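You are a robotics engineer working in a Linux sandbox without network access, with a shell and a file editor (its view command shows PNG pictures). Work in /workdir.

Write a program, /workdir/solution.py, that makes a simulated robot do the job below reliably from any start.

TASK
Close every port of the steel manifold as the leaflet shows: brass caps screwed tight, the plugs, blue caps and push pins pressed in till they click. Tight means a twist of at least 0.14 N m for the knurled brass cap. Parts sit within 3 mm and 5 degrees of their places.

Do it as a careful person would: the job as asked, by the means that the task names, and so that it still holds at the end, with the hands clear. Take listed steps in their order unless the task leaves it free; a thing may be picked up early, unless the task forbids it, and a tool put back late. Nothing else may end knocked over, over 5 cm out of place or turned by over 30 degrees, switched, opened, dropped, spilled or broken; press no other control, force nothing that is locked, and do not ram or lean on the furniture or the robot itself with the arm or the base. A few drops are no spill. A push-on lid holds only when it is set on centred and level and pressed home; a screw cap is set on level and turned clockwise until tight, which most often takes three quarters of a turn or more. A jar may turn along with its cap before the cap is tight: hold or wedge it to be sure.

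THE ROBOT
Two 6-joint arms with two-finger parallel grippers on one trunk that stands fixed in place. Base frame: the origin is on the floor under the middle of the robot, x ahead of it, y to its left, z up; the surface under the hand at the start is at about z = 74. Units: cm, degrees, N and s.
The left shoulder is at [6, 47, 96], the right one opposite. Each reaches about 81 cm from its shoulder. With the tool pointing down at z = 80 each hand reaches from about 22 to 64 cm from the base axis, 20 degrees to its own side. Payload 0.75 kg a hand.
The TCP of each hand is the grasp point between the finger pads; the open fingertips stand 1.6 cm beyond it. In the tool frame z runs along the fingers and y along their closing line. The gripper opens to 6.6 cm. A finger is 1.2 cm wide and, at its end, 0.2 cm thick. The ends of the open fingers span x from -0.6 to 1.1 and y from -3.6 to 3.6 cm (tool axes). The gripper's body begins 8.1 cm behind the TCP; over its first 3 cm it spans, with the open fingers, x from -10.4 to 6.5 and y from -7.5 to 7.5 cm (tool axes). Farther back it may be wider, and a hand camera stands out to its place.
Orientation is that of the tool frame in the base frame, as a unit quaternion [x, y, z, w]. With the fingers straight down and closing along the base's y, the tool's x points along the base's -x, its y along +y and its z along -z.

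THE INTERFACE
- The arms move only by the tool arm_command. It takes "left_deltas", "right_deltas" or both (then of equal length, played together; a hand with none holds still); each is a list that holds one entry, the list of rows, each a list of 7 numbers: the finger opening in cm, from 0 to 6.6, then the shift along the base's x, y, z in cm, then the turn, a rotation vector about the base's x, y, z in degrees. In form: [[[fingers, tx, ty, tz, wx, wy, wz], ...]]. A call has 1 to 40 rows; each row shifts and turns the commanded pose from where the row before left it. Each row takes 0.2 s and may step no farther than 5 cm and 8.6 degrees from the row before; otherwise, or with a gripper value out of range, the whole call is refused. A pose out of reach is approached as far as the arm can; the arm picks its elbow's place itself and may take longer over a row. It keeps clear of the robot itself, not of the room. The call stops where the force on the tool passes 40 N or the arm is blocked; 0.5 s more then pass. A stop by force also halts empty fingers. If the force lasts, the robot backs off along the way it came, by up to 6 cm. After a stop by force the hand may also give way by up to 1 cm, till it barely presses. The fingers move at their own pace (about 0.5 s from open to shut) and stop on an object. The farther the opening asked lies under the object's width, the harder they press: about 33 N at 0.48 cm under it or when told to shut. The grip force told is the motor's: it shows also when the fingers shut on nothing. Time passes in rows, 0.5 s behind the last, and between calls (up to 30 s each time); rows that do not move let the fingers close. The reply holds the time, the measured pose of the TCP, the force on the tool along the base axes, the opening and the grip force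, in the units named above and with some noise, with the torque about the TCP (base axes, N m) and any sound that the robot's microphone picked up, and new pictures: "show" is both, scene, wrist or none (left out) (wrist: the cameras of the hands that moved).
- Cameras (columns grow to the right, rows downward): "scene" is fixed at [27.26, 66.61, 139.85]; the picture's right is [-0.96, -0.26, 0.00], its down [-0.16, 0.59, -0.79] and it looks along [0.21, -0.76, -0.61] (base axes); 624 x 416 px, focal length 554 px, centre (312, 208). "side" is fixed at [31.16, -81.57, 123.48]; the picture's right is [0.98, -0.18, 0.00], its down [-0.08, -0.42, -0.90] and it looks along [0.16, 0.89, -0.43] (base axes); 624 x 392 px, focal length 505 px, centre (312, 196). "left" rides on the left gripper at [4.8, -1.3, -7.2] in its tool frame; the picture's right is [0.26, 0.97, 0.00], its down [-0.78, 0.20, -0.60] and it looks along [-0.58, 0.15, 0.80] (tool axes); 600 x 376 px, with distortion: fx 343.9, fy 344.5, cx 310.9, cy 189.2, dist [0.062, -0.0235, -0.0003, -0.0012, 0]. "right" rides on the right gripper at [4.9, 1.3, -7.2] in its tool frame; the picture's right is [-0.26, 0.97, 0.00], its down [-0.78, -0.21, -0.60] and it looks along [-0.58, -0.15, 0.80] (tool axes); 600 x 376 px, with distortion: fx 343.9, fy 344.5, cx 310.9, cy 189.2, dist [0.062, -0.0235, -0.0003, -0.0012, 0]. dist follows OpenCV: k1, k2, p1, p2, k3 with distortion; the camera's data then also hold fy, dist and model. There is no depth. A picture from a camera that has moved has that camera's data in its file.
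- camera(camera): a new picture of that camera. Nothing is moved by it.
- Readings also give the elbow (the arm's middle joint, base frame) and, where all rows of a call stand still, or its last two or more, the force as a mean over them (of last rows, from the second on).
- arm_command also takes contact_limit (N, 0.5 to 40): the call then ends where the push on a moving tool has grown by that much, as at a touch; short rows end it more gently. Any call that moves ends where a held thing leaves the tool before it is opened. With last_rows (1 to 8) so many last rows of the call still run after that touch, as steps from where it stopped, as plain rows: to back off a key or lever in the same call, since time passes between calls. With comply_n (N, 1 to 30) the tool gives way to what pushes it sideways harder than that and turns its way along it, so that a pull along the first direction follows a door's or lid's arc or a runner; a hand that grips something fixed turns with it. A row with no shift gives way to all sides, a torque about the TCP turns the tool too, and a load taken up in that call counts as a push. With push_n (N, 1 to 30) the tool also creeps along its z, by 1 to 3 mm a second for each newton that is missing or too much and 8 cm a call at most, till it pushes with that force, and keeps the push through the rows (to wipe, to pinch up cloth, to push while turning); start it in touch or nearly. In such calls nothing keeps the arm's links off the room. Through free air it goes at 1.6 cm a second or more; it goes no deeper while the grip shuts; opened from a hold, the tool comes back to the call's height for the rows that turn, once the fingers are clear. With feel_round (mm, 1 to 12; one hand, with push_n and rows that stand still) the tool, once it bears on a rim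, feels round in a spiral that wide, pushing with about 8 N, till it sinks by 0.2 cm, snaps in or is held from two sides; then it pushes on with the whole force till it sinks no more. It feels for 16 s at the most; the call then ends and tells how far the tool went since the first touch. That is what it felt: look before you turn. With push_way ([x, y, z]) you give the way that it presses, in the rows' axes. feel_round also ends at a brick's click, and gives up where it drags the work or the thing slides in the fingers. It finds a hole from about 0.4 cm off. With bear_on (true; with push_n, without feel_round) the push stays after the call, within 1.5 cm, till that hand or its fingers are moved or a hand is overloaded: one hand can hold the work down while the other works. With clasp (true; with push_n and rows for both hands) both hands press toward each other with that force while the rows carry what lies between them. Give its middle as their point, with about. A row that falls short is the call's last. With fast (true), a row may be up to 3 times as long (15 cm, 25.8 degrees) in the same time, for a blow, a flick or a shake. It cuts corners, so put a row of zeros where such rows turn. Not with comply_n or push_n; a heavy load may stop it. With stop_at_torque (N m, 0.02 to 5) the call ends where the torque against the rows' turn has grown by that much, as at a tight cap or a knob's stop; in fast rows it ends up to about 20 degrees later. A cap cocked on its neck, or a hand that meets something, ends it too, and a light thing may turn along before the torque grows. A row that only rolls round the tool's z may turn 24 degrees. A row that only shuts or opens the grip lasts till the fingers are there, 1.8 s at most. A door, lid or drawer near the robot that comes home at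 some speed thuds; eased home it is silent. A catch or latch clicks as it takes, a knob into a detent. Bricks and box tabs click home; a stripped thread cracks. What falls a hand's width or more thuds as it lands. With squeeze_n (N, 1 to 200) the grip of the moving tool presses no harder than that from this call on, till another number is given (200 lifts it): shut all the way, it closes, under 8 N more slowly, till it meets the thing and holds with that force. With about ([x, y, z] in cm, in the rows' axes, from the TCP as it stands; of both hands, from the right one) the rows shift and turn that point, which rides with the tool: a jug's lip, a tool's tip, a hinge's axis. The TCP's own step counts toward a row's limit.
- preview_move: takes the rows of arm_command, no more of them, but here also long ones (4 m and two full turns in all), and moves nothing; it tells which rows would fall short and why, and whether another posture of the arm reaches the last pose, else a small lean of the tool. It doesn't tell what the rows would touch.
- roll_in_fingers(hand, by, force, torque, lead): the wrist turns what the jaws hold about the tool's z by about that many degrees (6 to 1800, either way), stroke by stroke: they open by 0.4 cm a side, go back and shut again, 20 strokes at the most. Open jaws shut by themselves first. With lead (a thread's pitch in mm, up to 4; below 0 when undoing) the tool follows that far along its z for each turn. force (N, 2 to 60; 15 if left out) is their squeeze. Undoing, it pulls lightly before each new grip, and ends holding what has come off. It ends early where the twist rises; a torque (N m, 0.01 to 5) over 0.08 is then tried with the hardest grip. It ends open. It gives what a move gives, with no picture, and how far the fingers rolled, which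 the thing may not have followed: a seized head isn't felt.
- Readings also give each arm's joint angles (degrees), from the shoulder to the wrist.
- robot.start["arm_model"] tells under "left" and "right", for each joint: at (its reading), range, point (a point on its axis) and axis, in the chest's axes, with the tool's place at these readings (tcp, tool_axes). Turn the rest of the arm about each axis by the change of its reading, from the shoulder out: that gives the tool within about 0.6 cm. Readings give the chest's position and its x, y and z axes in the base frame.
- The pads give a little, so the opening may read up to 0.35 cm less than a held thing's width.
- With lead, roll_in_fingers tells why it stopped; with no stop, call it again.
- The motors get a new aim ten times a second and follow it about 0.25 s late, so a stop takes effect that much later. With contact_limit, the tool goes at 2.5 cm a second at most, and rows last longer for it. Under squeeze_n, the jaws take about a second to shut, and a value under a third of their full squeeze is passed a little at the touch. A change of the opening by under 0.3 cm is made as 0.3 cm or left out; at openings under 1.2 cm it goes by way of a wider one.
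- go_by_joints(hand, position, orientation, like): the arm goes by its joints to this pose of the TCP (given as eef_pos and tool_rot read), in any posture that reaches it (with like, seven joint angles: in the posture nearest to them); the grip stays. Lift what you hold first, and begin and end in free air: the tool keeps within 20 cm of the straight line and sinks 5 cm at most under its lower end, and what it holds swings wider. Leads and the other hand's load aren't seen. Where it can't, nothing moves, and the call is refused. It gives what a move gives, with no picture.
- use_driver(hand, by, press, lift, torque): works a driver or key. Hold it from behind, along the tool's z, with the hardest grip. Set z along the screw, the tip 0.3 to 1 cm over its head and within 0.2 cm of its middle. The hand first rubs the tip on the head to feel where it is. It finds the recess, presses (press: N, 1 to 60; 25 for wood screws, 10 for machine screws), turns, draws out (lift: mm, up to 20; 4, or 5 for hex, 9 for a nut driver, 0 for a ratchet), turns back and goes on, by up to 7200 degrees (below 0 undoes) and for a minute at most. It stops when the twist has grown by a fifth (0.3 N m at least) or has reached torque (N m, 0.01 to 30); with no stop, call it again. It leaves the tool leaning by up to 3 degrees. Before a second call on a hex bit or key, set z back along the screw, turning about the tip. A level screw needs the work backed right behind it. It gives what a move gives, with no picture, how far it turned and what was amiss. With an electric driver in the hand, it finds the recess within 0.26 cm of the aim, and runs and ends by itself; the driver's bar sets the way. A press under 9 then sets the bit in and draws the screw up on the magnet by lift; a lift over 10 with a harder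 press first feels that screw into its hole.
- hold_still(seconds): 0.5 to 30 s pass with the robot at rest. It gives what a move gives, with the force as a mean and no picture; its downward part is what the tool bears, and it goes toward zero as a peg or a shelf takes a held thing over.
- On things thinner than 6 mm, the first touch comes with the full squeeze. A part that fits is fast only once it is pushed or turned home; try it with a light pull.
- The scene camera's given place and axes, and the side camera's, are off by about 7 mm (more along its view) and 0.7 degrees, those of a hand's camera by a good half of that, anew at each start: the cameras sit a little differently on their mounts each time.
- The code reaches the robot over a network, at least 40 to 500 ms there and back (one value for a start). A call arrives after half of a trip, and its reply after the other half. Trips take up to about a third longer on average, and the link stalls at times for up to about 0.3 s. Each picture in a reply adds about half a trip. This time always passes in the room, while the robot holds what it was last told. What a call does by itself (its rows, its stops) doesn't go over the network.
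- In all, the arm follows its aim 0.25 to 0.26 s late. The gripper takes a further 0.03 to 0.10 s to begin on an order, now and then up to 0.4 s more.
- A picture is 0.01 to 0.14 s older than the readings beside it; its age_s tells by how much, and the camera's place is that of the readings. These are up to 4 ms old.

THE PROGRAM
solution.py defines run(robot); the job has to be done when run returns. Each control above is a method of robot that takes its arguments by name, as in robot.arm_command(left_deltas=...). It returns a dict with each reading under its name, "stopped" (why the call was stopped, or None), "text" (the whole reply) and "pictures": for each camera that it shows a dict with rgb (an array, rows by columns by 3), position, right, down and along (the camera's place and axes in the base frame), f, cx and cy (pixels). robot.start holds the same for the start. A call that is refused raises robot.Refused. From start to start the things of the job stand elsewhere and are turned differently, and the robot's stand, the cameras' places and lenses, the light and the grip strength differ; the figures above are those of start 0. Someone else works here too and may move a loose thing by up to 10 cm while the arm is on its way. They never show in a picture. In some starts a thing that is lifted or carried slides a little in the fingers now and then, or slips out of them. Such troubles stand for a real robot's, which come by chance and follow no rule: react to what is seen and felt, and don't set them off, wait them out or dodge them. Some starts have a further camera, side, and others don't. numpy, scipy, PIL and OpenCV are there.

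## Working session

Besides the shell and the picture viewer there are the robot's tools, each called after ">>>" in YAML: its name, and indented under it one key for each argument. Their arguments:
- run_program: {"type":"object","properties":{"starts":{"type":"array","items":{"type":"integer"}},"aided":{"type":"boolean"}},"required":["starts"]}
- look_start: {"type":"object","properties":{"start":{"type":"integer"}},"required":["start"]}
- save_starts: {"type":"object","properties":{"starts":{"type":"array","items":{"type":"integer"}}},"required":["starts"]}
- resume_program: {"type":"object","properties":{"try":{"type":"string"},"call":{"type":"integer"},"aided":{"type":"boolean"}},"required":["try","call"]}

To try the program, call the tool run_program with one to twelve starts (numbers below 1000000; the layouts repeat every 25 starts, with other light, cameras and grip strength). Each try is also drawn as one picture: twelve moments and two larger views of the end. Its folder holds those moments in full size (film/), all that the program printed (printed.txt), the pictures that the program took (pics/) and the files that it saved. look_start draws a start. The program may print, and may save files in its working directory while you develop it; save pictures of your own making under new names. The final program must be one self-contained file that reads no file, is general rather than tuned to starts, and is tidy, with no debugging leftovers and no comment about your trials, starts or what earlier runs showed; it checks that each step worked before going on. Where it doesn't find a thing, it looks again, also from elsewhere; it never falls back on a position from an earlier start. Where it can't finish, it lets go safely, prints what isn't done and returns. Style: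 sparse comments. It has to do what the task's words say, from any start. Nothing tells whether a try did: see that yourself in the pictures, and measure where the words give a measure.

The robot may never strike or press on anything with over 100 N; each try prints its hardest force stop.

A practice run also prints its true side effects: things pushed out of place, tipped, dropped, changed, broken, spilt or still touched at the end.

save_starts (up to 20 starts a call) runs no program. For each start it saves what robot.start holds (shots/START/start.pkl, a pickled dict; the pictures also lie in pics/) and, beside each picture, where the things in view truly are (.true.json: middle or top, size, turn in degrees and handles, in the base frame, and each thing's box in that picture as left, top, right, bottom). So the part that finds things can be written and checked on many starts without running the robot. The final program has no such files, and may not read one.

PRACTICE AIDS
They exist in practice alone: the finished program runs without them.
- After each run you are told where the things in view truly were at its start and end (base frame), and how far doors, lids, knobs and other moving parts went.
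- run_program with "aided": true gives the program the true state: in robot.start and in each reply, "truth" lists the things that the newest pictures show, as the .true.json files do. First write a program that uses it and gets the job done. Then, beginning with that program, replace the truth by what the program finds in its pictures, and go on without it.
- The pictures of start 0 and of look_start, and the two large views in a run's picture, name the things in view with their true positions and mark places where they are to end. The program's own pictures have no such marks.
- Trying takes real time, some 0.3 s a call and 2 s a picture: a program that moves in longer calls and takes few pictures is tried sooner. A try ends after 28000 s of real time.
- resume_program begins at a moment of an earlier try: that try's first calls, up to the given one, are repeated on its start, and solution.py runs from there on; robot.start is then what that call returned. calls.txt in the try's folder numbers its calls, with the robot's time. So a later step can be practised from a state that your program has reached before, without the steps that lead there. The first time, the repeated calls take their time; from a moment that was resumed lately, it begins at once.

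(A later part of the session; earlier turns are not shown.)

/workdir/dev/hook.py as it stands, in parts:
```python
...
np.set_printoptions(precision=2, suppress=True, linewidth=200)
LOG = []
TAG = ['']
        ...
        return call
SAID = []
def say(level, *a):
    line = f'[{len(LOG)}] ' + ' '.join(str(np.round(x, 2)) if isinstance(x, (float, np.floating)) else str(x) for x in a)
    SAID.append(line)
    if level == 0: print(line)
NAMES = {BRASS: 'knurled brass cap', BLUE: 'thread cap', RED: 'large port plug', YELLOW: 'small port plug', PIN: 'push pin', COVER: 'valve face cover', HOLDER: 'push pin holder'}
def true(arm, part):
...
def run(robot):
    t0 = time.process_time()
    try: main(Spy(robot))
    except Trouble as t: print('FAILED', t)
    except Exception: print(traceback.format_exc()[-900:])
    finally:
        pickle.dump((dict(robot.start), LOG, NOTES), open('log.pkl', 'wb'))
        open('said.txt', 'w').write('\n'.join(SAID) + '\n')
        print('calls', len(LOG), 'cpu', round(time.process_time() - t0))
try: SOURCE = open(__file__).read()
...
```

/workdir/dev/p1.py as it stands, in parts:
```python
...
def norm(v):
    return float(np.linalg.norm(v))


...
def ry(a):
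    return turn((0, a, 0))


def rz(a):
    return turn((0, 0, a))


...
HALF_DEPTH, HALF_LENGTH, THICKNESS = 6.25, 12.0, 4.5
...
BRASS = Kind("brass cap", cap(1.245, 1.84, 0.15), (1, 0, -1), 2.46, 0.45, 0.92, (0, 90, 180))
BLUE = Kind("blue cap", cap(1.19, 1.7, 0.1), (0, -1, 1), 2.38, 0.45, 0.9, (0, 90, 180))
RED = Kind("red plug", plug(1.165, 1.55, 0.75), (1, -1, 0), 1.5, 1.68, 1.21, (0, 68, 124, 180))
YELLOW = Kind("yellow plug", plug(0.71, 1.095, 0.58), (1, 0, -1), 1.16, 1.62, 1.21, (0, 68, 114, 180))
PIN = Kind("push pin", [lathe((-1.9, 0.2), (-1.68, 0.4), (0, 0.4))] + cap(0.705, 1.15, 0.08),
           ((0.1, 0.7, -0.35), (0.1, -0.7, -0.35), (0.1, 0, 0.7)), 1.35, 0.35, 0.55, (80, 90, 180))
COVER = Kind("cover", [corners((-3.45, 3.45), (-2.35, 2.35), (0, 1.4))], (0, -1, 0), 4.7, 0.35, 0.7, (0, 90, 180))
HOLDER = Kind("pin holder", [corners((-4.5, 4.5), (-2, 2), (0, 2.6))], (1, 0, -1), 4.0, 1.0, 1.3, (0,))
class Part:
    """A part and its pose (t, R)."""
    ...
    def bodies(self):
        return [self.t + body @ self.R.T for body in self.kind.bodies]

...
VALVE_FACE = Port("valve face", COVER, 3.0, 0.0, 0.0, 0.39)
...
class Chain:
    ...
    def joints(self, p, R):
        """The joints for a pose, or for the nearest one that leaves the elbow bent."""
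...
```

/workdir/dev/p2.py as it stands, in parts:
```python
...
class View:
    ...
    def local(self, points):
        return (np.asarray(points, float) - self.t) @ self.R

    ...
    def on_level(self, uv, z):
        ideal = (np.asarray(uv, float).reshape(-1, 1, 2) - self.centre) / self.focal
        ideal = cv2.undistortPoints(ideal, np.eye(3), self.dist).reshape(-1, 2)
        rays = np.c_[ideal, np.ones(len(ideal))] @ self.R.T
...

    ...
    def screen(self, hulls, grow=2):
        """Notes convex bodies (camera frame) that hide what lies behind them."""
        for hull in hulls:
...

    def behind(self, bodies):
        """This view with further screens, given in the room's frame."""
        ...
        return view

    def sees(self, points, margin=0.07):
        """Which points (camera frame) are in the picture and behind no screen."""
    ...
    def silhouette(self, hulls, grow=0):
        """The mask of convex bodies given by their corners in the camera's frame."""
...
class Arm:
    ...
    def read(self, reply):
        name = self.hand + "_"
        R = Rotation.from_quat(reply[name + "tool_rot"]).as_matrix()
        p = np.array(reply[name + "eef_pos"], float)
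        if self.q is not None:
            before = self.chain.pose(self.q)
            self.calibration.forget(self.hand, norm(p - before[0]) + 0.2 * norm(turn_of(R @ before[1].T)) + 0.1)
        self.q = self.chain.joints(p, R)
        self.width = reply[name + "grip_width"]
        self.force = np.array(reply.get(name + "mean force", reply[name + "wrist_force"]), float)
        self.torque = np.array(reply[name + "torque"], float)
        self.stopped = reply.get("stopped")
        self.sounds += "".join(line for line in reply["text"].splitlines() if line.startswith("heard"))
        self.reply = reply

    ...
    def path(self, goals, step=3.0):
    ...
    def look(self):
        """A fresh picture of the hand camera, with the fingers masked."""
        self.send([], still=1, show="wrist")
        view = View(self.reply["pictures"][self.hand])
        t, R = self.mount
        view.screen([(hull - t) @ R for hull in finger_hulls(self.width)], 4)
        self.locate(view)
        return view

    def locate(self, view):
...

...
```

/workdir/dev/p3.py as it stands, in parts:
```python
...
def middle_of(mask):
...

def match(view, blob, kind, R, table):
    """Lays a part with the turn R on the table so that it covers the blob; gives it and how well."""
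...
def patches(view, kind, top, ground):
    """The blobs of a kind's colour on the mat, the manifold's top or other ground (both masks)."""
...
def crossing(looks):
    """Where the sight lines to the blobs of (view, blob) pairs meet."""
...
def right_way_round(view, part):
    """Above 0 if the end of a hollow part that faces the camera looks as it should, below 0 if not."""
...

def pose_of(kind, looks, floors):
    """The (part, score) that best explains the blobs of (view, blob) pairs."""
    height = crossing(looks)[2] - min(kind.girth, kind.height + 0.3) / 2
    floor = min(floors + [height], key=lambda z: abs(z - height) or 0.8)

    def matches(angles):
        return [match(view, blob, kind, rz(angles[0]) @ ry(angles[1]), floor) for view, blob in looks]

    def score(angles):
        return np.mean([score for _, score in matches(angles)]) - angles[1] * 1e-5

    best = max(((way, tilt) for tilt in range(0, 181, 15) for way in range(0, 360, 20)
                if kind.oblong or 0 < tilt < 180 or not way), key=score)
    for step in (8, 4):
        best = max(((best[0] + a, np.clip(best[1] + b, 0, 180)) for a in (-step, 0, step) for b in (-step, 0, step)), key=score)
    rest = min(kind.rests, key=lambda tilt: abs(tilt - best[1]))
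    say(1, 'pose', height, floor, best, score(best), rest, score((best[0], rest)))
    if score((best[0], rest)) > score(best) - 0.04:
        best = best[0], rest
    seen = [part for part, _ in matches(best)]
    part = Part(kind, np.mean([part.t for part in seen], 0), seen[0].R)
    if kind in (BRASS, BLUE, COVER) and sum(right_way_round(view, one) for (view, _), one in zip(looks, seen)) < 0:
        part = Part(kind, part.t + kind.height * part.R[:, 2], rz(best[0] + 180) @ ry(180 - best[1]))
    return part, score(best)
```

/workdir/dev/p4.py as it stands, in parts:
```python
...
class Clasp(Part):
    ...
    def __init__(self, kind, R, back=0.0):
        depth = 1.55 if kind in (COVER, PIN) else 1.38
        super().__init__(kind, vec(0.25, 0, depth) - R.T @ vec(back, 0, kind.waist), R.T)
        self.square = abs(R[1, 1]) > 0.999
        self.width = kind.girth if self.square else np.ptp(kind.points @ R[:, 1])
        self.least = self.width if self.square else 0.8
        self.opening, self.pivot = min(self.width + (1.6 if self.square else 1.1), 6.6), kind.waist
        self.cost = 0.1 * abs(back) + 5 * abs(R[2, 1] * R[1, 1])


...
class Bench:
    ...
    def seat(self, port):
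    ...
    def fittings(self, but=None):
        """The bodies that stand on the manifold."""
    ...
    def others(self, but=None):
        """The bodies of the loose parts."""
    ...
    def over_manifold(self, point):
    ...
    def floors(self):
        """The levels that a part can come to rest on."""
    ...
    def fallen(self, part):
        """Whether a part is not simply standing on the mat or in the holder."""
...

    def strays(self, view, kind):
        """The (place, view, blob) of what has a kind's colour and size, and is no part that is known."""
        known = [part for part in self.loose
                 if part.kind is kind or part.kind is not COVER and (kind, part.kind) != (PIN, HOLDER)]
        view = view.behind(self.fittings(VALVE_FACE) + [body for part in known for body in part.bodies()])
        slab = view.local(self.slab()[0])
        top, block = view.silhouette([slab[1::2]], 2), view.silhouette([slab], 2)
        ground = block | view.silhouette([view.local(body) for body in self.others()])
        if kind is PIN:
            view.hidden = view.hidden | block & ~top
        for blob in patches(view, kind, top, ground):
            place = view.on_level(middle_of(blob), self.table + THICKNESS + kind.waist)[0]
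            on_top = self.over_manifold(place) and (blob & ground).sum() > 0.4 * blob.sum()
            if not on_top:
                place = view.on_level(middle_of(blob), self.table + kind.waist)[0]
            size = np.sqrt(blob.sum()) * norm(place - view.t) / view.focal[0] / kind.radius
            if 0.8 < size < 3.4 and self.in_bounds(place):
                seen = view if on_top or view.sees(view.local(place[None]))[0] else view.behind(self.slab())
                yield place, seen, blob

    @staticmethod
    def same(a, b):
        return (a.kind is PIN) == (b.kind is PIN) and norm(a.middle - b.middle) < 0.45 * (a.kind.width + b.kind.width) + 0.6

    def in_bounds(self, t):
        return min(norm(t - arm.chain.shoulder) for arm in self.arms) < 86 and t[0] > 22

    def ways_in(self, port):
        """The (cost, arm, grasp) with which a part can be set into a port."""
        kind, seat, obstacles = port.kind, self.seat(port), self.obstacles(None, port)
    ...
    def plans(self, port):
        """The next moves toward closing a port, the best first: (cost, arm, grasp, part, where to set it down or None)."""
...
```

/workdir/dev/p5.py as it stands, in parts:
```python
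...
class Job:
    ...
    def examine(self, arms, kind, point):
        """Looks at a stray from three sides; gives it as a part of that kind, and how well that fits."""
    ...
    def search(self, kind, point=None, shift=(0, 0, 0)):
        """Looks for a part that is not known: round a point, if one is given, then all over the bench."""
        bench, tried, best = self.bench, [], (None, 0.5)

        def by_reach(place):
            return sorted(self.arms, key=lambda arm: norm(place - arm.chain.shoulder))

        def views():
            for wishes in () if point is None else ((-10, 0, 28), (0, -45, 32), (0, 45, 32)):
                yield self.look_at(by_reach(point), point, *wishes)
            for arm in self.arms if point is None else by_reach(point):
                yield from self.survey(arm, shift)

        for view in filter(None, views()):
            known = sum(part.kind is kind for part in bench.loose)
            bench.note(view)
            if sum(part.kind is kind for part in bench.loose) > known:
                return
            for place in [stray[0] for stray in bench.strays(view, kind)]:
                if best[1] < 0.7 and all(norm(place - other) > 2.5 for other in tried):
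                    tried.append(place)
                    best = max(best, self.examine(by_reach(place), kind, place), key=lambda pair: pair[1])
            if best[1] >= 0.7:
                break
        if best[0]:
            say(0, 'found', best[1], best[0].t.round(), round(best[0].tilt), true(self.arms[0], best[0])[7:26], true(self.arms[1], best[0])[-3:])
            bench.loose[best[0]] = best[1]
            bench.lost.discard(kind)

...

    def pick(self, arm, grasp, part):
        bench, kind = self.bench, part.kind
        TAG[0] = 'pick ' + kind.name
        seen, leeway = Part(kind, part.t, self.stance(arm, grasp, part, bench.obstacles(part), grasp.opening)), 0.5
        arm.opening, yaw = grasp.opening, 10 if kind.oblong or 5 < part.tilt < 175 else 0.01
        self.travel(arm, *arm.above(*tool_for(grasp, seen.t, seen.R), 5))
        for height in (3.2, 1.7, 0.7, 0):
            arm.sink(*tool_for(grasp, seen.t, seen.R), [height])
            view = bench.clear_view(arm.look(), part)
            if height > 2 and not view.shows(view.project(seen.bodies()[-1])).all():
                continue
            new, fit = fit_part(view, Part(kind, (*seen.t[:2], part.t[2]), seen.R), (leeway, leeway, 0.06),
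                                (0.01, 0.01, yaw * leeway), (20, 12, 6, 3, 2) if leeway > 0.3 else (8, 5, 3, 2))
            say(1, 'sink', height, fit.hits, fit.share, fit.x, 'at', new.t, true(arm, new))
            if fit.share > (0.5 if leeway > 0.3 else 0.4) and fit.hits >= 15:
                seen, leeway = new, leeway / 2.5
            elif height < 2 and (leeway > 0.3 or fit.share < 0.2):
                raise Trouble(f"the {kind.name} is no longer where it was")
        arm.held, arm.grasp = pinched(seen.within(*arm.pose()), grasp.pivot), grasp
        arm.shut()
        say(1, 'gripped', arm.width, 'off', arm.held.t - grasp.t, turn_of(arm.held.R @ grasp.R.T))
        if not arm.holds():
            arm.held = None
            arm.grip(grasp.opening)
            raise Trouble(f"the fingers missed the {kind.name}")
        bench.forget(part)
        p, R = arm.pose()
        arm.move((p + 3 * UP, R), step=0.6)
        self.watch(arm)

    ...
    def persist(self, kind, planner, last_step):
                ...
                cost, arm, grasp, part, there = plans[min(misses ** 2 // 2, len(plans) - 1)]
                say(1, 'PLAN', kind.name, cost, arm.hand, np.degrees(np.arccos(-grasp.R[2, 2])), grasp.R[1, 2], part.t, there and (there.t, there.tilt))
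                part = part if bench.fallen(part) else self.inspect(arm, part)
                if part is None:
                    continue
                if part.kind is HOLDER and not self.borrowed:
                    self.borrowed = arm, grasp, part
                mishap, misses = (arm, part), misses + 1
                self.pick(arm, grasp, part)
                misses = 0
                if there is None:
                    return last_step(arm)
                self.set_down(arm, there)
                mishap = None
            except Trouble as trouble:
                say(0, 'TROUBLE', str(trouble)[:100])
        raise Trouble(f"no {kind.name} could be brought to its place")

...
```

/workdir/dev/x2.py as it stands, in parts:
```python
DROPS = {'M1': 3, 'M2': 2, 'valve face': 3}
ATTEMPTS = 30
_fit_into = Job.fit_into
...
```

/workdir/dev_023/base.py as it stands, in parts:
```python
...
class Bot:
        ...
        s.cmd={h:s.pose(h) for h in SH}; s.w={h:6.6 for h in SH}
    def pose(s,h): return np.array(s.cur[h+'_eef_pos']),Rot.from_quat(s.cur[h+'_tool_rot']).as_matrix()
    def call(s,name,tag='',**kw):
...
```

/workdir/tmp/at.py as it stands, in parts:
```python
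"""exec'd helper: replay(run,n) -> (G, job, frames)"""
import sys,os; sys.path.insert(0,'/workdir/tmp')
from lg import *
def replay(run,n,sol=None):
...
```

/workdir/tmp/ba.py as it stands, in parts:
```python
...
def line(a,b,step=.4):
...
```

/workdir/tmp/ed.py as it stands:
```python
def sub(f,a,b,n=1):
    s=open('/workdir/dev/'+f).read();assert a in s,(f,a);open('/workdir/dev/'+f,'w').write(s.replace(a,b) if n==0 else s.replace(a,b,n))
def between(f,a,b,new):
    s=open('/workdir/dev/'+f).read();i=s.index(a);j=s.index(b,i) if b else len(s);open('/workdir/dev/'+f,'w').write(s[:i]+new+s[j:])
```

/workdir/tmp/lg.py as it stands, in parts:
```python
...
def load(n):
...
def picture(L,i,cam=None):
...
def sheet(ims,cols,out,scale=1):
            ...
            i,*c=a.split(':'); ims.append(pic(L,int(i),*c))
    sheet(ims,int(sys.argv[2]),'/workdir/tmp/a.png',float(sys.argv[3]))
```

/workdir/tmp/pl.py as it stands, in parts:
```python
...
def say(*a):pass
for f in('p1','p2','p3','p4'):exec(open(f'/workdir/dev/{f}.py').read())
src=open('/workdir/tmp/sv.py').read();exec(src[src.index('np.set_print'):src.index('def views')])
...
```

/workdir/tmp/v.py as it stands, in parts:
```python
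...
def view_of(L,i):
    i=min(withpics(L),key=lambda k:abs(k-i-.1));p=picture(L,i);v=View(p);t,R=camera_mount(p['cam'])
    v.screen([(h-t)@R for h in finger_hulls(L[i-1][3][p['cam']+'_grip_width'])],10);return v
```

```bash
cd /workdir/tmp; python3 - <<'E'
from ed import *
between('p3.py','def pose_of(kind','', '''def pose_of(kind, looks, floors):
    """The (part, score) that best explains the blobs of (view, blob) pairs."""
    middle = crossing(looks)[2]

    def turned(way, tilt, spin):
        return rz(way) @ ry(tilt) @ rz(spin)

    def matches(angles):
        R = turned(*angles)
        height = middle - np.ptp(kind.points @ R[2]) / 2
        floor = min(floors + [height], key=lambda z: abs(z - height) or 0.8) if height > floors[0] else floors[0]
        return [match(view, blob, kind, R, floor) for view, blob in looks]

    def score(angles):
        return np.mean([score for _, score in matches(angles)]) + 0.04 * (angles[1] in kind.rests) - angles[1] * 1e-5

    tilts = sorted({*range(0, 181, 15), *kind.rests})
    best = max(((way, tilt, spin) for tilt in tilts for way in range(0, 360, 20) for spin in (0, 90)[:1 + kind.oblong]
                if tilt % 180 or not spin and (kind.oblong or not way)), key=score)
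    for step in (8, 4):
        best = max(((best[0] + a, np.clip(best[1] + b, 0, 180), best[2]) for a in (-step, 0, step) for b in (-step, 0, step)),
                   key=score)
    seen, scores = zip(*matches(best))
    say(1, 'pose', middle, best, np.array(scores))
    part = Part(kind, np.mean([part.t for part in seen], 0), seen[0].R)
    if kind in (BRASS, BLUE, COVER) and sum(right_way_round(view, one) for (view, _), one in zip(looks, seen)) < 0:
        part = Part(kind, part.t + kind.height * part.R[:, 2], turned(best[0] + 180, 180 - best[1], best[2]))
    return part, np.mean(scores)
''')
between('p4.py','    def strays(self','    @staticmethod\n    def same', '''    def strays(self, view, kind):
        """The (place, view, blob) of what has a kind's colour and size, and is no part that is known."""
        alike = [part for part in list(self.loose) + [self.seat(port) for port in self.closed]
                 if part.kind is kind or {part.kind, kind} == {BRASS, YELLOW}]
        view = view.behind([body for part in alike for body in part.bodies()] + self.fittings(VALVE_FACE) * (kind is PIN))
        slab = view.local(self.slab()[0])
        top, block = view.silhouette([slab[1::2]], 2), view.silhouette([slab], 2)
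        ground = block | view.silhouette([view.local(body) for body in self.others()])
        if kind is PIN:
            view.hidden = view.hidden | block & ~top
        for blob in patches(view, kind, top, ground):
            place = view.on_level(middle_of(blob), self.table + THICKNESS + kind.waist)[0]
            on_top = self.over_manifold(place) and (blob & ground).sum() > 0.4 * blob.sum()
            if not on_top:
                place = view.on_level(middle_of(blob), self.table + kind.waist)[0]
            size = np.sqrt(blob.sum()) * norm(place - view.t) / view.focal[0] / kind.radius
            if 0.7 < size < 3.4 and self.in_bounds(place):
                nearer = [body for body in self.fittings() + self.others()
                          if norm(body.mean(0)[:2] - view.t[:2]) < norm(place[:2] - view.t[:2]) - 1.5]
                seen = view.behind(nearer + self.slab() * (not on_top and not view.behind(self.slab()).sees(view.local([place]))[0]))
                seen.hidden = seen.hidden & ~blob
                yield place, seen, blob

''')
sub('p4.py',"self.cost = 0.1 * abs(back) + 5 * abs(R[2, 1] * R[1, 1])","self.cost = 0.1 * abs(back) + 5 * abs(R[2, 1]) * (abs(R[1, 1]) + kind.oblong * abs(R[0, 1]))")
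E
cat > /workdir/tmp/ex.py <<'E'
# re-evaluate examine() at call n of a run with the current dev code: ex.py RUN n1 n2 n3 (picture calls), kind
import sys; sys.path.insert(0,'/workdir/tmp')
from at import *
run,kind=sys.argv[1:3]; ns=list(map(int,sys.argv[3:]))
G,job,F=replay(run,ns[-1]+1)
N={'say':lambda l,*a:print(*a)}
for f in('p1','p2','p3','p4'):exec(open(f'/workdir/dev/{f}.py').read(),N)
np.set_printoptions(precision=2,suppress=True)
K={G[k]:N[k] for k in 'BRASS BLUE RED YELLOW PIN COVER HOLDER'.split()}
kind=N[kind]
old=job.bench;b=N['Bench'](job.calibration,job.arms)
b.loose={N['Part'](K[p.kind],p.t,p.R):s for p,s in old.loose.items() if not(K[p.kind] is kind and old.fallen(p))}
b.closed=[p for p in N['PORTS'] if p.name in [q.name for q in old.closed]]
st,L,_=load(run);looks=[];ims=[]
for n in ns:
    P=picture(L,n);arm=[a for a in job.arms if a.hand==P['cam']][0]
    r=L[n-1][3];arm.q=arm.chain.joints(np.array(r[arm.hand+'_eef_pos']),N['Rotation'].from_quat(r[arm.hand+'_tool_rot']).as_matrix())
    v=N['View'](P);t,R=arm.mount;v.screen([(h-t)@R for h in N['finger_hulls'](r[arm.hand+'_grip_width'])],4);arm.locate(v)
    S=list(b.strays(v,kind));print(n,[(s[0],s[2].sum()) for s in S])
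    if S:looks.append(max(S,key=lambda s:s[2].sum())[1:])
part,sc=N['pose_of'](kind,looks,b.floors());print(part.t,part.tilt,sc,part.R.round(2).tolist())
for v,blob in looks:
    im=v.rgb[...,::-1].astype(np.uint8).copy();im[v.hidden]//=3
    for m,c in((blob,(255,0,255)),(v.silhouette([v.local(x) for x in part.bodies()]),(255,255,0))):
        cv2.drawContours(im,cv2.findContours(m.astype(np.uint8),0,1)[0],-1,c,1)
    ims.append(np.ascontiguousarray(im[::-1,::-1]))
sheet(ims,3,'/workdir/tmp/a.png',.8)
import time;t0=time.time();b.loose[part]=sc
port=[p for p in N['PORTS'] if p.kind is kind and p not in b.closed][0]
for c,arm,g,p,there in b.plans(port)[:2]:print('plan',round(c,2),arm.hand,type(g).__name__,g.width,g.R.round(2).tolist(),there and (there.t,there.tilt,there.R.round(1).tolist()))
print(time.time()-t0)
E
cd /workdir; python3 tmp/ex.py 28_207 BRASS 131 133 135; cp tmp/a.png tmp/1.png; python3 tmp/ex.py 28_205 BRASS 470 472 474; cp tmp/a.png tmp/2.png; python3 tmp/ex.py 28_208 COVER 736 738 740; python3 -c "
import cv2,numpy as np
cv2.imwrite('tmp/b.png',np.vstack([cv2.imread(f'tmp/{k}.png') for k in('1','2','a')]))"
```

```text
131 [(array([65.15, 23.93, 74.92]), np.int64(2076))]
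133 [(array([65.14, 24.02, 74.92]), np.int64(1989))]
135 [(array([65.21, 23.93, 74.92]), np.int64(2148))]
pose 74.87462889886615 (8, np.int64(180), 0) [0.92 0.9  0.9 ]
bore -0.7831553073592831 0.9842385292053217
bore -0.6267572024499386 1.1675086402893076
bore -0.6080628688400582 1.2063263893127445
[65.1  23.97 75.84] 180.0 0.904665350381285 [[-0.99, -0.14, 0.0], [-0.14, 0.99, 0.0], [-0.0, 0.0, -1.0]]
plan 5.93 left Clasp 2.49 [[0.77, 0.0, 0.64], [0.0, 1.0, 0.0], [-0.64, 0.0, 0.77]] (array([35.45,  6.78, 75.52]), 100.0, [[0.1, 0.9, -0.5], [0.2, -0.5, -0.9], [-1.0, 0.0, -0.2]])
plan 5.99 left Clasp 2.49 [[0.77, 0.0, 0.64], [0.0, 1.0, 0.0], [-0.64, 0.0, 0.77]] (array([33.45,  2.78, 75.52]), 100.0, [[0.1, 0.9, -0.5], [0.2, -0.5, -0.9], [-1.0, 0.0, -0.2]])
3.6215739250183105
470 [(array([53.86, -9.54, 79.37]), np.int64(1892))]
472 [(array([52.51, -6.94, 79.37]), np.int64(1741))]
474 [(array([53.19, -8.58, 79.37]), np.int64(2105))]
pose 80.71429735230541 (-8, np.int64(0), 0) [0.92 0.9  0.81]
bore 0.6002339324135081 0.018430614471435902
bore 0.566344135915294 0.03951023101806683
bore 0.8325410419381016 0.032827301025390554
[52.23 -8.88 79.85] 0.0 0.8766888781190426 [[0.99, 0.14, 0.0], [-0.14, 0.99, 0.0], [0.0, 0.0, 1.0]]
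plan 1.86 right Grasp 2.46 [[-0.98, 0.0, -0.21], [0.0, 1.0, 0.0], [0.21, 0.0, -0.98]] (array([35.  ,  2.  , 73.95]), 0.0, [[1.0, 0.0, 0.0], [0.0, 1.0, 0.0], [0.0, 0.0, 1.0]])
plan 1.88 right Grasp 2.46 [[-0.98, 0.0, -0.21], [0.0, 1.0, 0.0], [0.21, 0.0, -0.98]] (array([39.  ,  0.  , 73.95]), 0.0, [[1.0, 0.0, 0.0], [0.0, 1.0, 0.0], [0.0, 0.0, 1.0]])
4.318630933761597
736 [(array([49.3 , 28.2 , 74.68]), np.int64(8963))]
738 [(array([49.52, 26.37, 74.68]), np.int64(10347))]
740 [(array([49.84, 29.51, 74.68]), np.int64(6702))]
pose 76.19275229636558 (148, np.int64(90), 90) [0.96 0.94 0.94]
bore 0.4170110311587842 0.1481599426269531
bore 0.6821449270191929 0.28704545974731444
[48.72 27.98 76.33] 90.0 0.9470472896240487 [[-0.53, 0.0, -0.85], [-0.85, -0.0, 0.53], [-0.0, 1.0, 0.0]]
plan 2.41 left Clasp 1.6399536850739873 [[-0.64, -0.77, 0.02], [-0.03, 0.0, -1.0], [0.77, -0.64, -0.03]] (array([32.46,  4.45, 77.43]), 90.0, [[0.0, 0.6, 0.8], [-0.0, 0.8, -0.6], [-1.0, 0.0, 0.0]])
plan 2.45 left Clasp 1.63995368507399 [[0.64, -0.77, -0.02], [0.03, -0.0, 1.0], [-0.77, -0.64, 0.03]] (array([33.54,  3.55, 77.43]), 90.0, [[-0.0, -0.6, -0.8], [0.0, -0.8, 0.6], [-1.0, 0.0, 0.0]])
1.1918654441833496
```

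View /workdir/tmp/b.png

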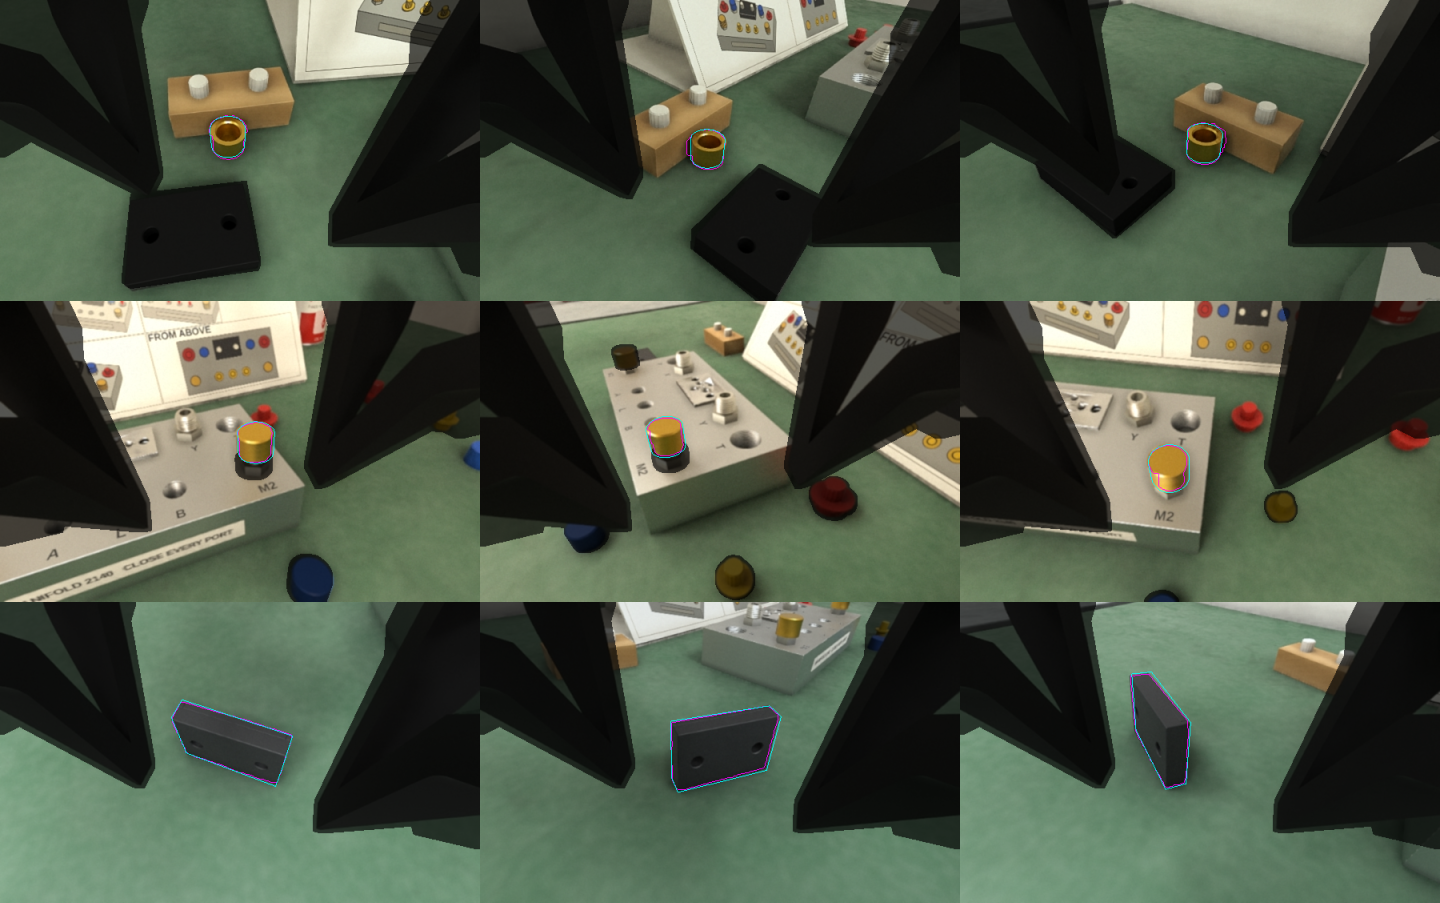

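```bash
cd /workdir/tmp; python3 - <<'E'
from ed import *
sub('p5.py','''    def pick(self, arm, grasp, part):
        bench, kind''','''    def pick(self, arm, grasp, part, insist):
        """Takes a part up, guided by its outline; insist grips even where the outline does not fit."""
        bench, kind''')
sub('p5.py',"elif height < 2 and (leeway","elif height < 2 and not insist and (leeway")
sub('p5.py',"self.pick(arm, grasp, part)\n","self.pick(arm, grasp, part, misses > 3)\n")
sub('hook.py',"    if level == 0: print(line)","    if level == 0: SHOWN.append(line[:70])")
sub('hook.py',"SAID = []","SAID = []; SHOWN = []")
sub('hook.py',"    except Trouble as t: print('FAILED', t)","    except Trouble as t: SHOWN.append(f'FAILED {t}')")
sub('hook.py',"        print('calls',","        print('\\n'.join(SHOWN[-LAST:]))\n        print('calls',")
sub('hook.py',"LOG = []","LOG = []; LAST = globals().get('LAST', 12)")
sub('p5.py',"say(0, 'found', best[1], best[0].t.round(), round(best[0].tilt), true(self.arms[0], best[0])[7:26], true(self.arms[1], best[0])[-3:])","say(0, 'found', best[1], best[0].t.round(), round(best[0].tilt))")
sub('x2.py',"ATTEMPTS = 30","ATTEMPTS = 22; LAST = 3")
E
cd ..; dev/mk p1.py p2.py p3.py p4.py p5.py x2.py
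```

```text
(no output)
```

>>> run_program:
  starts: [205,207,208,209,210,211]
  aided: true

```text
start 205: the program ran to its end; ended at 1147 s after 515 calls; force stops 0; side effects: none; picture: runs/029_start205/film.png
truly, at the start (base frame, cm): valve face cover middle [55.8, 24.7, 74.7], turned -88.0 degrees; large port plug middle [63.2, -14.4, 75.3], turned -77.0 degrees; large port plug middle [62.8, -29.3, 75.3], turned -94.0 degrees; small port plug middle [53.6, -17.0, 75.3], turned -68.0 degrees; small port plug middle [42.7, -24.9, 75.3], turned -128.0 degrees; small port plug middle [55.1, -31.4, 75.3], turned -100.0 degrees; thread cap middle [45.2, -9.2, 74.8], turned -71.0 degrees; thread cap middle [49.7, -29.6, 74.8], turned -90.0 degrees; knurled brass cap middle [44.3, 21.1, 74.9], turned -114.0 degrees; knurled brass cap middle [48.6, 26.6, 74.9], turned -54.0 degrees; push pin middle [71.5, 26.4, 76.2], turned -89.0 degrees; push pin middle [71.6, 22.0, 76.2], turned -89.0 degrees; steel manifold middle [55.7, 1.0, 77.3], turned -90.0 degrees; push pin holder middle [71.5, 24.2, 75.3], turned -89.0 degrees
truly, at the end (base frame, cm): valve face cover middle [55.8, 24.7, 74.7], turned -88.0 degrees; large port plug middle [63.2, -14.4, 75.3], turned -77.0 degrees; large port plug middle [62.8, -29.3, 75.3], turned -94.0 degrees; small port plug middle [53.6, -17.0, 75.3], turned -68.0 degrees; small port plug middle [42.7, -24.9, 75.3], turned -128.0 degrees; small port plug middle [55.1, -31.4, 75.3], turned -100.0 degrees; thread cap middle [45.2, -9.2, 74.8], turned -71.0 degrees; thread cap middle [49.7, -29.6, 74.8], turned -90.0 degrees; knurled brass cap middle [61.8, 5.8, 79.7], turned 101.0 degrees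; knurled brass cap middle [52.5, 10.6, 80.2], turned 67.0 degrees; push pin middle [71.5, 26.4, 76.2], turned -89.0 degrees; push pin middle [71.6, 22.0, 76.2], turned -89.0 degrees
[482] no plan brass cap [(array([64.83,  2.93, 73.95]), 0), (array([67
[515] no plan brass cap [(array([64.83,  2.93, 73.95]), 0), (array([67
FAILED no brass cap could be brought to its place
calls 515 cpu 64

start 207: the program ran to its end; ended at 1524 s after 772 calls; force stops 0; side effects: mf cover is still touched; mf cover does not stay where it was left; picture: runs/029_start207/film.png
truly, at the start (base frame, cm): valve face cover middle [58.7, 26.8, 74.7], turned -88.0 degrees; large port plug middle [65.2, -15.1, 75.3], turned -113.0 degrees; large port plug middle [62.7, -21.3, 75.3], turned -104.0 degrees; small port plug middle [43.0, -7.4, 75.3], turned -84.0 degrees; small port plug middle [54.6, -23.3, 75.3], turned -93.0 degrees; small port plug middle [48.6, -21.2, 75.3], turned -118.0 degrees; thread cap middle [44.7, -16.5, 74.8], turned -109.0 degrees; thread cap middle [46.0, -27.5, 74.8], turned -99.0 degrees; knurled brass cap middle [46.1, 20.2, 74.9], turned -87.0 degrees; knurled brass cap middle [50.6, 30.2, 74.9], turned -107.0 degrees; push pin middle [68.1, 25.5, 76.2], turned -93.0 degrees; push pin middle [67.9, 21.1, 76.2], turned -93.0 degrees; steel manifold middle [55.7, 1.0, 77.3], turned -90.0 degrees
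truly, at the end (base frame, cm): valve face cover middle [48.5, 7.9, 119.4], turned -89.0 degrees; large port plug middle [65.2, -15.1, 75.3], turned -113.0 degrees; large port plug middle [62.7, -21.3, 75.3], turned -104.0 degrees; small port plug middle [43.0, -7.4, 75.3], turned -84.0 degrees; small port plug middle [54.6, -23.3, 75.3], turned -93.0 degrees; small port plug middle [48.6, -21.2, 75.3], turned -118.0 degrees; thread cap middle [44.7, -16.5, 74.8], turned -109.0 degrees; thread cap middle [46.0, -27.5, 74.8], turned -99.0 degrees; knurled brass cap middle [52.5, -8.6, 80.2], turned -154.0 degrees; knurled brass cap middle [52.5, 10.6, 80.2], turned -65.0 degrees; push pin middle [68.1, 25.5, 76.2], turned -93.0 degrees; push pin middle [67.9, 21.1, 76.2], turned -93.0 degrees
[770] TROUBLE the left arm has no room for the cover
[772] TROUBLE the left arm has no room for the cover
FAILED no cover could be brought to its place
calls 772 cpu 82

start 208: the program ran to its end; ended at 1785 s after 908 calls; force stops 0; side effects: mf cover is still touched; picture: runs/029_start208/film.png
truly, at the start (base frame, cm): valve face cover middle [50.3, 26.2, 74.7], turned -122.0 degrees; large port plug middle [65.7, -12.2, 75.3], turned -80.0 degrees; large port plug middle [64.7, -29.9, 75.3], turned -110.0 degrees; small port plug middle [54.9, -15.5, 75.3], turned -127.0 degrees; small port plug middle [46.6, -19.8, 75.3], turned -55.0 degrees; small port plug middle [57.2, -27.1, 75.3], turned -91.0 degrees; thread cap middle [45.9, -12.0, 74.8], turned -125.0 degrees; thread cap middle [38.4, -19.9, 74.8], turned -55.0 degrees; knurled brass cap middle [36.9, 7.0, 74.9], turned -68.0 degrees; knurled brass cap middle [60.7, 30.8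, 74.9], turned -124.0 degrees; push pin middle [70.9, 24.7, 76.2], turned -108.0 degrees; push pin middle [69.6, 20.5, 76.2], turned -108.0 degrees; steel manifold middle [55.7, 1.0, 77.3], turned -90.0 degrees; push pin holder middle [70.3, 22.6, 75.3], turned -108.0 degrees
truly, at the end (base frame, cm): valve face cover middle [49.8, 6.1, 117.4], turned -88.0 degrees; large port plug middle [65.7, -12.2, 75.3], turned -80.0 degrees; large port plug middle [64.7, -29.9, 75.3], turned -110.0 degrees; small port plug middle [54.9, -15.5, 75.3], turned -127.0 degrees; small port plug middle [46.6, -19.8, 75.3], turned -55.0 degrees; small port plug middle [57.2, -27.1, 75.3], turned -91.0 degrees; thread cap middle [45.9, -12.0, 74.8], turned -125.0 degrees; thread cap middle [38.4, -19.9, 74.8], turned -55.0 degrees; knurled brass cap middle [52.5, 10.6, 80.2], turned -46.0 degrees; knurled brass cap middle [52.5, -8.6, 80.2], turned -89.0 degrees; push pin middle [70.9, 24.7, 76.2], turned -108.0 degrees; push pin middle [69.6, 20.5, 76.2], turned -108.0 degrees; steel manifold middle [55.7, 1.0, 77.3], turned -90.0 degrees
[906] TROUBLE the left arm has no room for the cover
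[908] TROUBLE the left arm has no room for the cover
FAILED no cover could be brought to its place
calls 908 cpu 85

start 209: the program ran to its end; ended at 2042 s after 972 calls; force stops 0; side effects: mf cover is still touched; picture: runs/029_start209/film.png
truly, at the start (base frame, cm): valve face cover middle [54.9, 20.8, 74.7], turned -124.0 degrees; large port plug middle [61.6, -20.2, 75.3], turned -90.0 degrees; large port plug middle [73.9, -21.7, 75.3], turned -89.0 degrees; small port plug middle [45.8, -11.3, 75.3], turned -104.0 degrees; small port plug middle [49.1, -23.2, 75.3], turned -80.0 degrees; small port plug middle [44.3, -25.8, 75.3], turned -80.0 degrees; thread cap middle [40.8, -12.1, 74.8], turned -81.0 degrees; thread cap middle [62.0, -24.8, 74.8], turned -87.0 degrees; knurled brass cap middle [38.7, 10.9, 74.9], turned -97.0 degrees; knurled brass cap middle [47.7, 18.3, 74.9], turned -57.0 degrees; push pin middle [65.1, 25.5, 76.2], turned -91.0 degrees; push pin middle [65.0, 21.1, 76.2], turned -91.0 degrees; steel manifold middle [55.7, 1.0, 77.3], turned -90.0 degrees; push pin holder middle [65.0, 23.3, 75.3], turned -91.0 degrees
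truly, at the end (base frame, cm): valve face cover middle [50.2, 6.4, 116.0], turned -91.0 degrees; large port plug middle [61.6, -20.2, 75.3], turned -90.0 degrees; large port plug middle [73.9, -21.7, 75.3], turned -89.0 degrees; small port plug middle [45.8, -11.3, 75.3], turned -104.0 degrees; small port plug middle [49.1, -23.2, 75.3], turned -80.0 degrees; small port plug middle [44.3, -25.8, 75.3], turned -80.0 degrees; thread cap middle [40.8, -12.1, 74.8], turned -81.0 degrees; thread cap middle [62.0, -24.8, 74.8], turned -87.0 degrees; knurled brass cap middle [52.5, 10.6, 80.2], turned -149.0 degrees; knurled brass cap middle [52.5, -8.6, 80.2], turned 71.0 degrees; push pin middle [65.1, 25.5, 76.2], turned -91.0 degrees; push pin middle [65.0, 21.1, 76.2], turned -91.0 degrees; steel manifold middle [55.7, 1.0, 77.3], turned -90.0 degrees
[970] TROUBLE the left arm has no room for the cover
[972] TROUBLE the left arm has no room for the cover
FAILED no cover could be brought to its place
calls 972 cpu 91

start 210: the program ran to its end; ended at 1874 s after 953 calls; force stops 0; side effects: mf cover is still touched; picture: runs/029_start210/film.png
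truly, at the start (base frame, cm): valve face cover middle [52.9, 11.8, 74.7], turned -54.0 degrees; large port plug middle [68.8, -27.3, 75.3], turned -66.0 degrees; large port plug middle [61.6, -27.8, 75.3], turned -75.0 degrees; small port plug middle [69.2, -16.6, 75.3], turned -123.0 degrees; small port plug middle [64.0, -37.8, 75.3], turned -91.0 degrees; small port plug middle [55.2, -42.3, 75.3], turned -58.0 degrees; thread cap middle [37.7, -24.6, 74.8], turned -61.0 degrees; thread cap middle [47.2, -31.2, 74.8], turned -60.0 degrees; knurled brass cap middle [38.5, -1.5, 74.9], turned -114.0 degrees; knurled brass cap middle [55.3, 21.1, 74.9], turned -112.0 degrees; push pin middle [65.1, 19.1, 76.2], turned -72.0 degrees; push pin middle [66.5, 15.0, 76.2], turned -72.0 degrees; steel manifold middle [55.7, -9.0, 77.3], turned -90.0 degrees; push pin holder middle [65.8, 17.1, 75.3], turned -72.0 degrees
truly, at the end (base frame, cm): valve face cover middle [45.3, -15.2, 121.6], turned -92.0 degrees; large port plug middle [68.8, -27.3, 75.3], turned -66.0 degrees; large port plug middle [61.6, -27.8, 75.3], turned -75.0 degrees; small port plug middle [69.2, -16.6, 75.3], turned -123.0 degrees; small port plug middle [64.0, -37.8, 75.3], turned -91.0 degrees; small port plug middle [55.2, -42.3, 75.3], turned -58.0 degrees; thread cap middle [37.7, -24.6, 74.8], turned -61.0 degrees; thread cap middle [47.2, -31.2, 74.8], turned -60.0 degrees; knurled brass cap middle [52.5, 0.6, 80.2], turned -79.0 degrees; knurled brass cap middle [52.5, -18.6, 80.2], turned 47.0 degrees; push pin middle [65.1, 19.1, 76.2], turned -72.0 degrees; push pin middle [66.5, 15.0, 76.2], turned -72.0 degrees
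[951] TROUBLE the right arm has no room for the cover
[953] TROUBLE the right arm has no room for the cover
FAILED no cover could be brought to its place
calls 953 cpu 98

start 211: the program ran to its end; ended at 2575 s after 1183 calls; force stops 0; side effects: none; picture: runs/029_start211/film.png
truly, at the start (base frame, cm): valve face cover middle [50.6, 20.2, 74.7], turned -114.0 degrees; large port plug middle [66.3, -5.8, 75.3], turned -98.0 degrees; large port plug middle [73.7, -23.7, 75.3], turned -76.0 degrees; small port plug middle [45.9, -8.3, 75.3], turned -83.0 degrees; small port plug middle [59.8, -21.5, 75.3], turned -72.0 degrees; small port plug middle [49.8, -20.4, 75.3], turned -112.0 degrees; thread cap middle [35.9, -13.4, 74.8], turned -126.0 degrees; thread cap middle [62.0, -29.8, 74.8], turned -107.0 degrees; knurled brass cap middle [46.2, 11.4, 74.9], turned -93.0 degrees; knurled brass cap middle [48.2, 28.4, 74.9], turned -88.0 degrees; push pin middle [65.2, 28.1, 76.2], turned -106.0 degrees; push pin middle [64.0, 23.9, 76.2], turned -106.0 degrees; steel manifold middle [55.7, 1.0, 77.3], turned -90.0 degrees; push pin holder middle [64.6, 26.0, 75.3], turned -106.0 degrees
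truly, at the end (base frame, cm): valve face cover middle [56.7, 6.7, 80.3], turned -98.0 degrees; large port plug middle [66.3, -5.8, 75.3], turned -98.0 degrees; large port plug middle [73.7, -23.7, 75.3], turned -76.0 degrees; small port plug middle [45.9, -8.3, 75.3], turned -83.0 degrees; small port plug middle [59.8, -21.5, 75.3], turned -72.0 degrees; small port plug middle [49.8, -20.4, 75.3], turned -112.0 degrees; thread cap middle [35.9, -13.4, 74.8], turned -126.0 degrees; thread cap middle [62.0, -29.8, 74.8], turned -107.0 degrees; knurled brass cap middle [52.5, -8.6, 80.2], turned 62.0 degrees; knurled brass cap middle [52.5, 10.6, 80.2], turned 143.0 degrees; push pin middle [65.2, 28.1, 76.2], turned -106.0 degrees; push pin middle [64.0, 23.9, 76.2], turned -106.0 degrees; push pin holder middle [64.6, 26.0, 75.3], turned -106.0 degrees
[1183] found 0.63 [57.  7. 79.] 127
[1183] no plan cover [(array([56.96,  6.56, 79.32]), 127)]
FAILED no cover could be brought to its place
calls 1183 cpu 146
```

```bash
cd /workdir; for s in 207 208 209 210 211; do echo == $s; tmp/sd 29_$s 500 1300 "TROUBLE|found|PLAN cover|no plan" | grep -A14 -m1 "PLAN cover" | cut -c1-150; done; echo == 205;  tmp/sd 29_205 300 1300 "TROUBLE|found|PLAN|no plan|examined" | cut -c1-200
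```

```text
== 207
[642] PLAN cover 13.14 left 44.44 0.12 [58.71 26.79 73.95] None
[666] TROUBLE drop over port 1.7
[677] found 0.93 [59. 2. 79.] 0
[677] PLAN cover 11.48 left 44.44 0.12 [59.42 1.53 78.54] (array([35. , 8. , 74.04]), 0.0)
[682] TROUBLE the cover is no longer where it was
[693] found 0.93 [59. 2. 79.] 0
[693] PLAN cover 11.51 left 44.44 0.12 [59.44 1.54 78.54] (array([35. , 8. , 74.04]), 0.0)
[698] TROUBLE the cover is no longer where it was
[709] found 0.93 [59. 2. 79.] 0
[709] PLAN cover 11.6 left 44.44 0.12 [59.44 1.56 78.54] (array([37. , 8. , 74.04]), 8.537736462515939e-07)
[714] TROUBLE the cover is no longer where it was
[725] found 0.93 [59. 2. 79.] 0
[725] PLAN cover 11.62 left 44.44 0.12 [59.45 1.55 78.54] (array([37. , 6. , 74.04]), 8.537736462515939e-07)
[738] TROUBLE the left arm has no room for the cover
[740] TROUBLE the left arm has no room for the cover
== 208
[743] PLAN cover 16.25 left 8.0 0.0 [48.92 26.32 74.02] (array([33. , 10. , 74.01]), 0.0)
[776] PLAN cover 10.51 left 44.44 0.12 [33.18 9.79 74.01] None
[798] TROUBLE drop over port 2.4
[809] found 0.92 [59. 2. 79.] 0
[809] PLAN cover 17.79 left 44.0 0.0 [58.99 1.57 78.51] (array([33. , 4. , 74.01]), 0.0)
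[814] TROUBLE the cover is no longer where it was
[825] found 0.93 [59. 2. 79.] 0
[825] PLAN cover 17.93 left 44.0 0.0 [59. 1.58 78.51] (array([33. , 4. , 74.01]), 0.0)
[832] TROUBLE the cover is no longer where it was
[843] found 0.93 [59. 2. 79.] 0
[843] PLAN cover 17.52 left 48.0 0.0 [59.02 1.57 78.51] (array([33. , 4. , 74.01]), 0.0)
[850] TROUBLE the cover is no longer where it was
[861] found 0.93 [59. 2. 79.] 0
[861] PLAN cover 17.62 left 48.0 0.0 [59.01 1.57 78.51] (array([33. , 0. , 74.01]), 0.0)
[876] TROUBLE the left arm has no room for the cover
== 209
[784] PLAN cover 18.82 left 8.0 0.0 [54.34 20.34 74.01] (array([33. , 10. , 74.06]), 0.0)
[817] PLAN cover 11.54 left 40.51 0.12 [33.02 9.78 74.06] None
[837] TROUBLE drop at [37. 11. 84.]
[848] found 0.96 [34. 10. 74.] 0
[848] PLAN cover 11.53 left 40.51 0.12 [34.26 9.56 74.06] None
[870] TROUBLE drop over port 3.1
[881] found 0.91 [59. 2. 79.] 0
[881] PLAN cover 11.59 left 44.44 0.12 [59.24 1.54 78.56] (array([33. , 2. , 74.06]), 0.0)
[886] TROUBLE the cover is no longer where it was
[897] found 0.91 [59. 2. 79.] 0
[897] PLAN cover 11.62 left 44.44 0.12 [59.24 1.51 78.56] (array([33. , 2. , 74.06]), 0.0)
[902] TROUBLE the cover is no longer where it was
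[913] found 0.91 [59. 2. 79.] 0
[913] PLAN cover 11.59 left 44.44 0.12 [59.22 1.54 78.56] (array([37. , 6. , 74.06]), 0.0)
[918] TROUBLE the cover is no longer where it was
== 210
[835] PLAN cover 13.95 left 16.0 0.0 [52.95 11.77 73.92] (array([33. , -2. , 73.98]), 1.9090959104164224e-06)
[869] PLAN cover 6.78 right 36.0 0.0 [33.18 -1.94 73.98] None
[891] TROUBLE drop over port 1.2
[902] found 0.94 [59. -9. 78.] 0
[902] PLAN cover 6.57 right 36.0 0.0 [58.7 -8.76 78.48] (array([35. , -8. , 73.98]), 0.0)
[915] TROUBLE the right arm has no room for the cover
[917] TROUBLE the right arm has no room for the cover
[919] TROUBLE the right arm has no room for the cover
[921] TROUBLE the right arm has no room for the cover
[923] TROUBLE the right arm has no room for the cover
[925] TROUBLE the right arm has no room for the cover
[927] TROUBLE the right arm has no room for the cover
[929] TROUBLE the right arm has no room for the cover
[931] TROUBLE the right arm has no room for the cover
[933] TROUBLE the right arm has no room for the cover
== 211
[777] PLAN cover 12.38 left 40.51 0.12 [50.78 20.43 73.97] None
[798] TROUBLE drop at [52. 23. 84.]
[809] found 0.94 [51. 19. 74.] 0
[809] PLAN cover 11.93 left 40.51 0.12 [50.83 19.42 74.] None
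[829] TROUBLE drop at [57. 10. 85.]
[892] found 0.66 [57. 7. 79.] 112
[892] PLAN cover 22.37 left 117.88 0.88 [56.69 6.75 79.3] (array([33.61, 3.78, 77.72]), 112.0)
[898] TROUBLE the cover is no longer where it was
[960] found 0.65 [57. 7. 79.] 123
[960] no plan cover [(array([56.99, 6.56, 79.33]), 123)]
[1014] found 0.62 [57. 7. 79.] 127
[1014] no plan cover [(array([56.95, 6.6 , 79.32]), 127)]
[1048] found 0.62 [57. 7. 79.] 127
[1048] no plan cover [(array([56.94, 6.63, 79.32]), 127)]
[1120] found 0.65 [57. 7. 79.] 116
== 205
[330] examined brass cap 3 0.9 [33.2 4.08 73.93] 0.0 0.0 TRUE-me [-0.04 -0.07 -0.02] z[74.0, 75.8] yaw 2.0 tilt 0
[330] found 0.9 [33. 4. 74.] 0
[330] PLAN brass cap 1.91 left 12.0 0.0 [33.2 4.08 73.93] None
[471] no plan brass cap []
[476] no plan brass cap [(array([64.74, 2.99, 73.95]), 0)]
[482] no plan brass cap [(array([64.83, 2.93, 73.95]), 0), (array([67.75, 4.31, 73.95]), 0)]
[515] no plan brass cap [(array([64.83, 2.93, 73.95]), 0), (array([67.75, 4.31, 73.95]), 0)]
```

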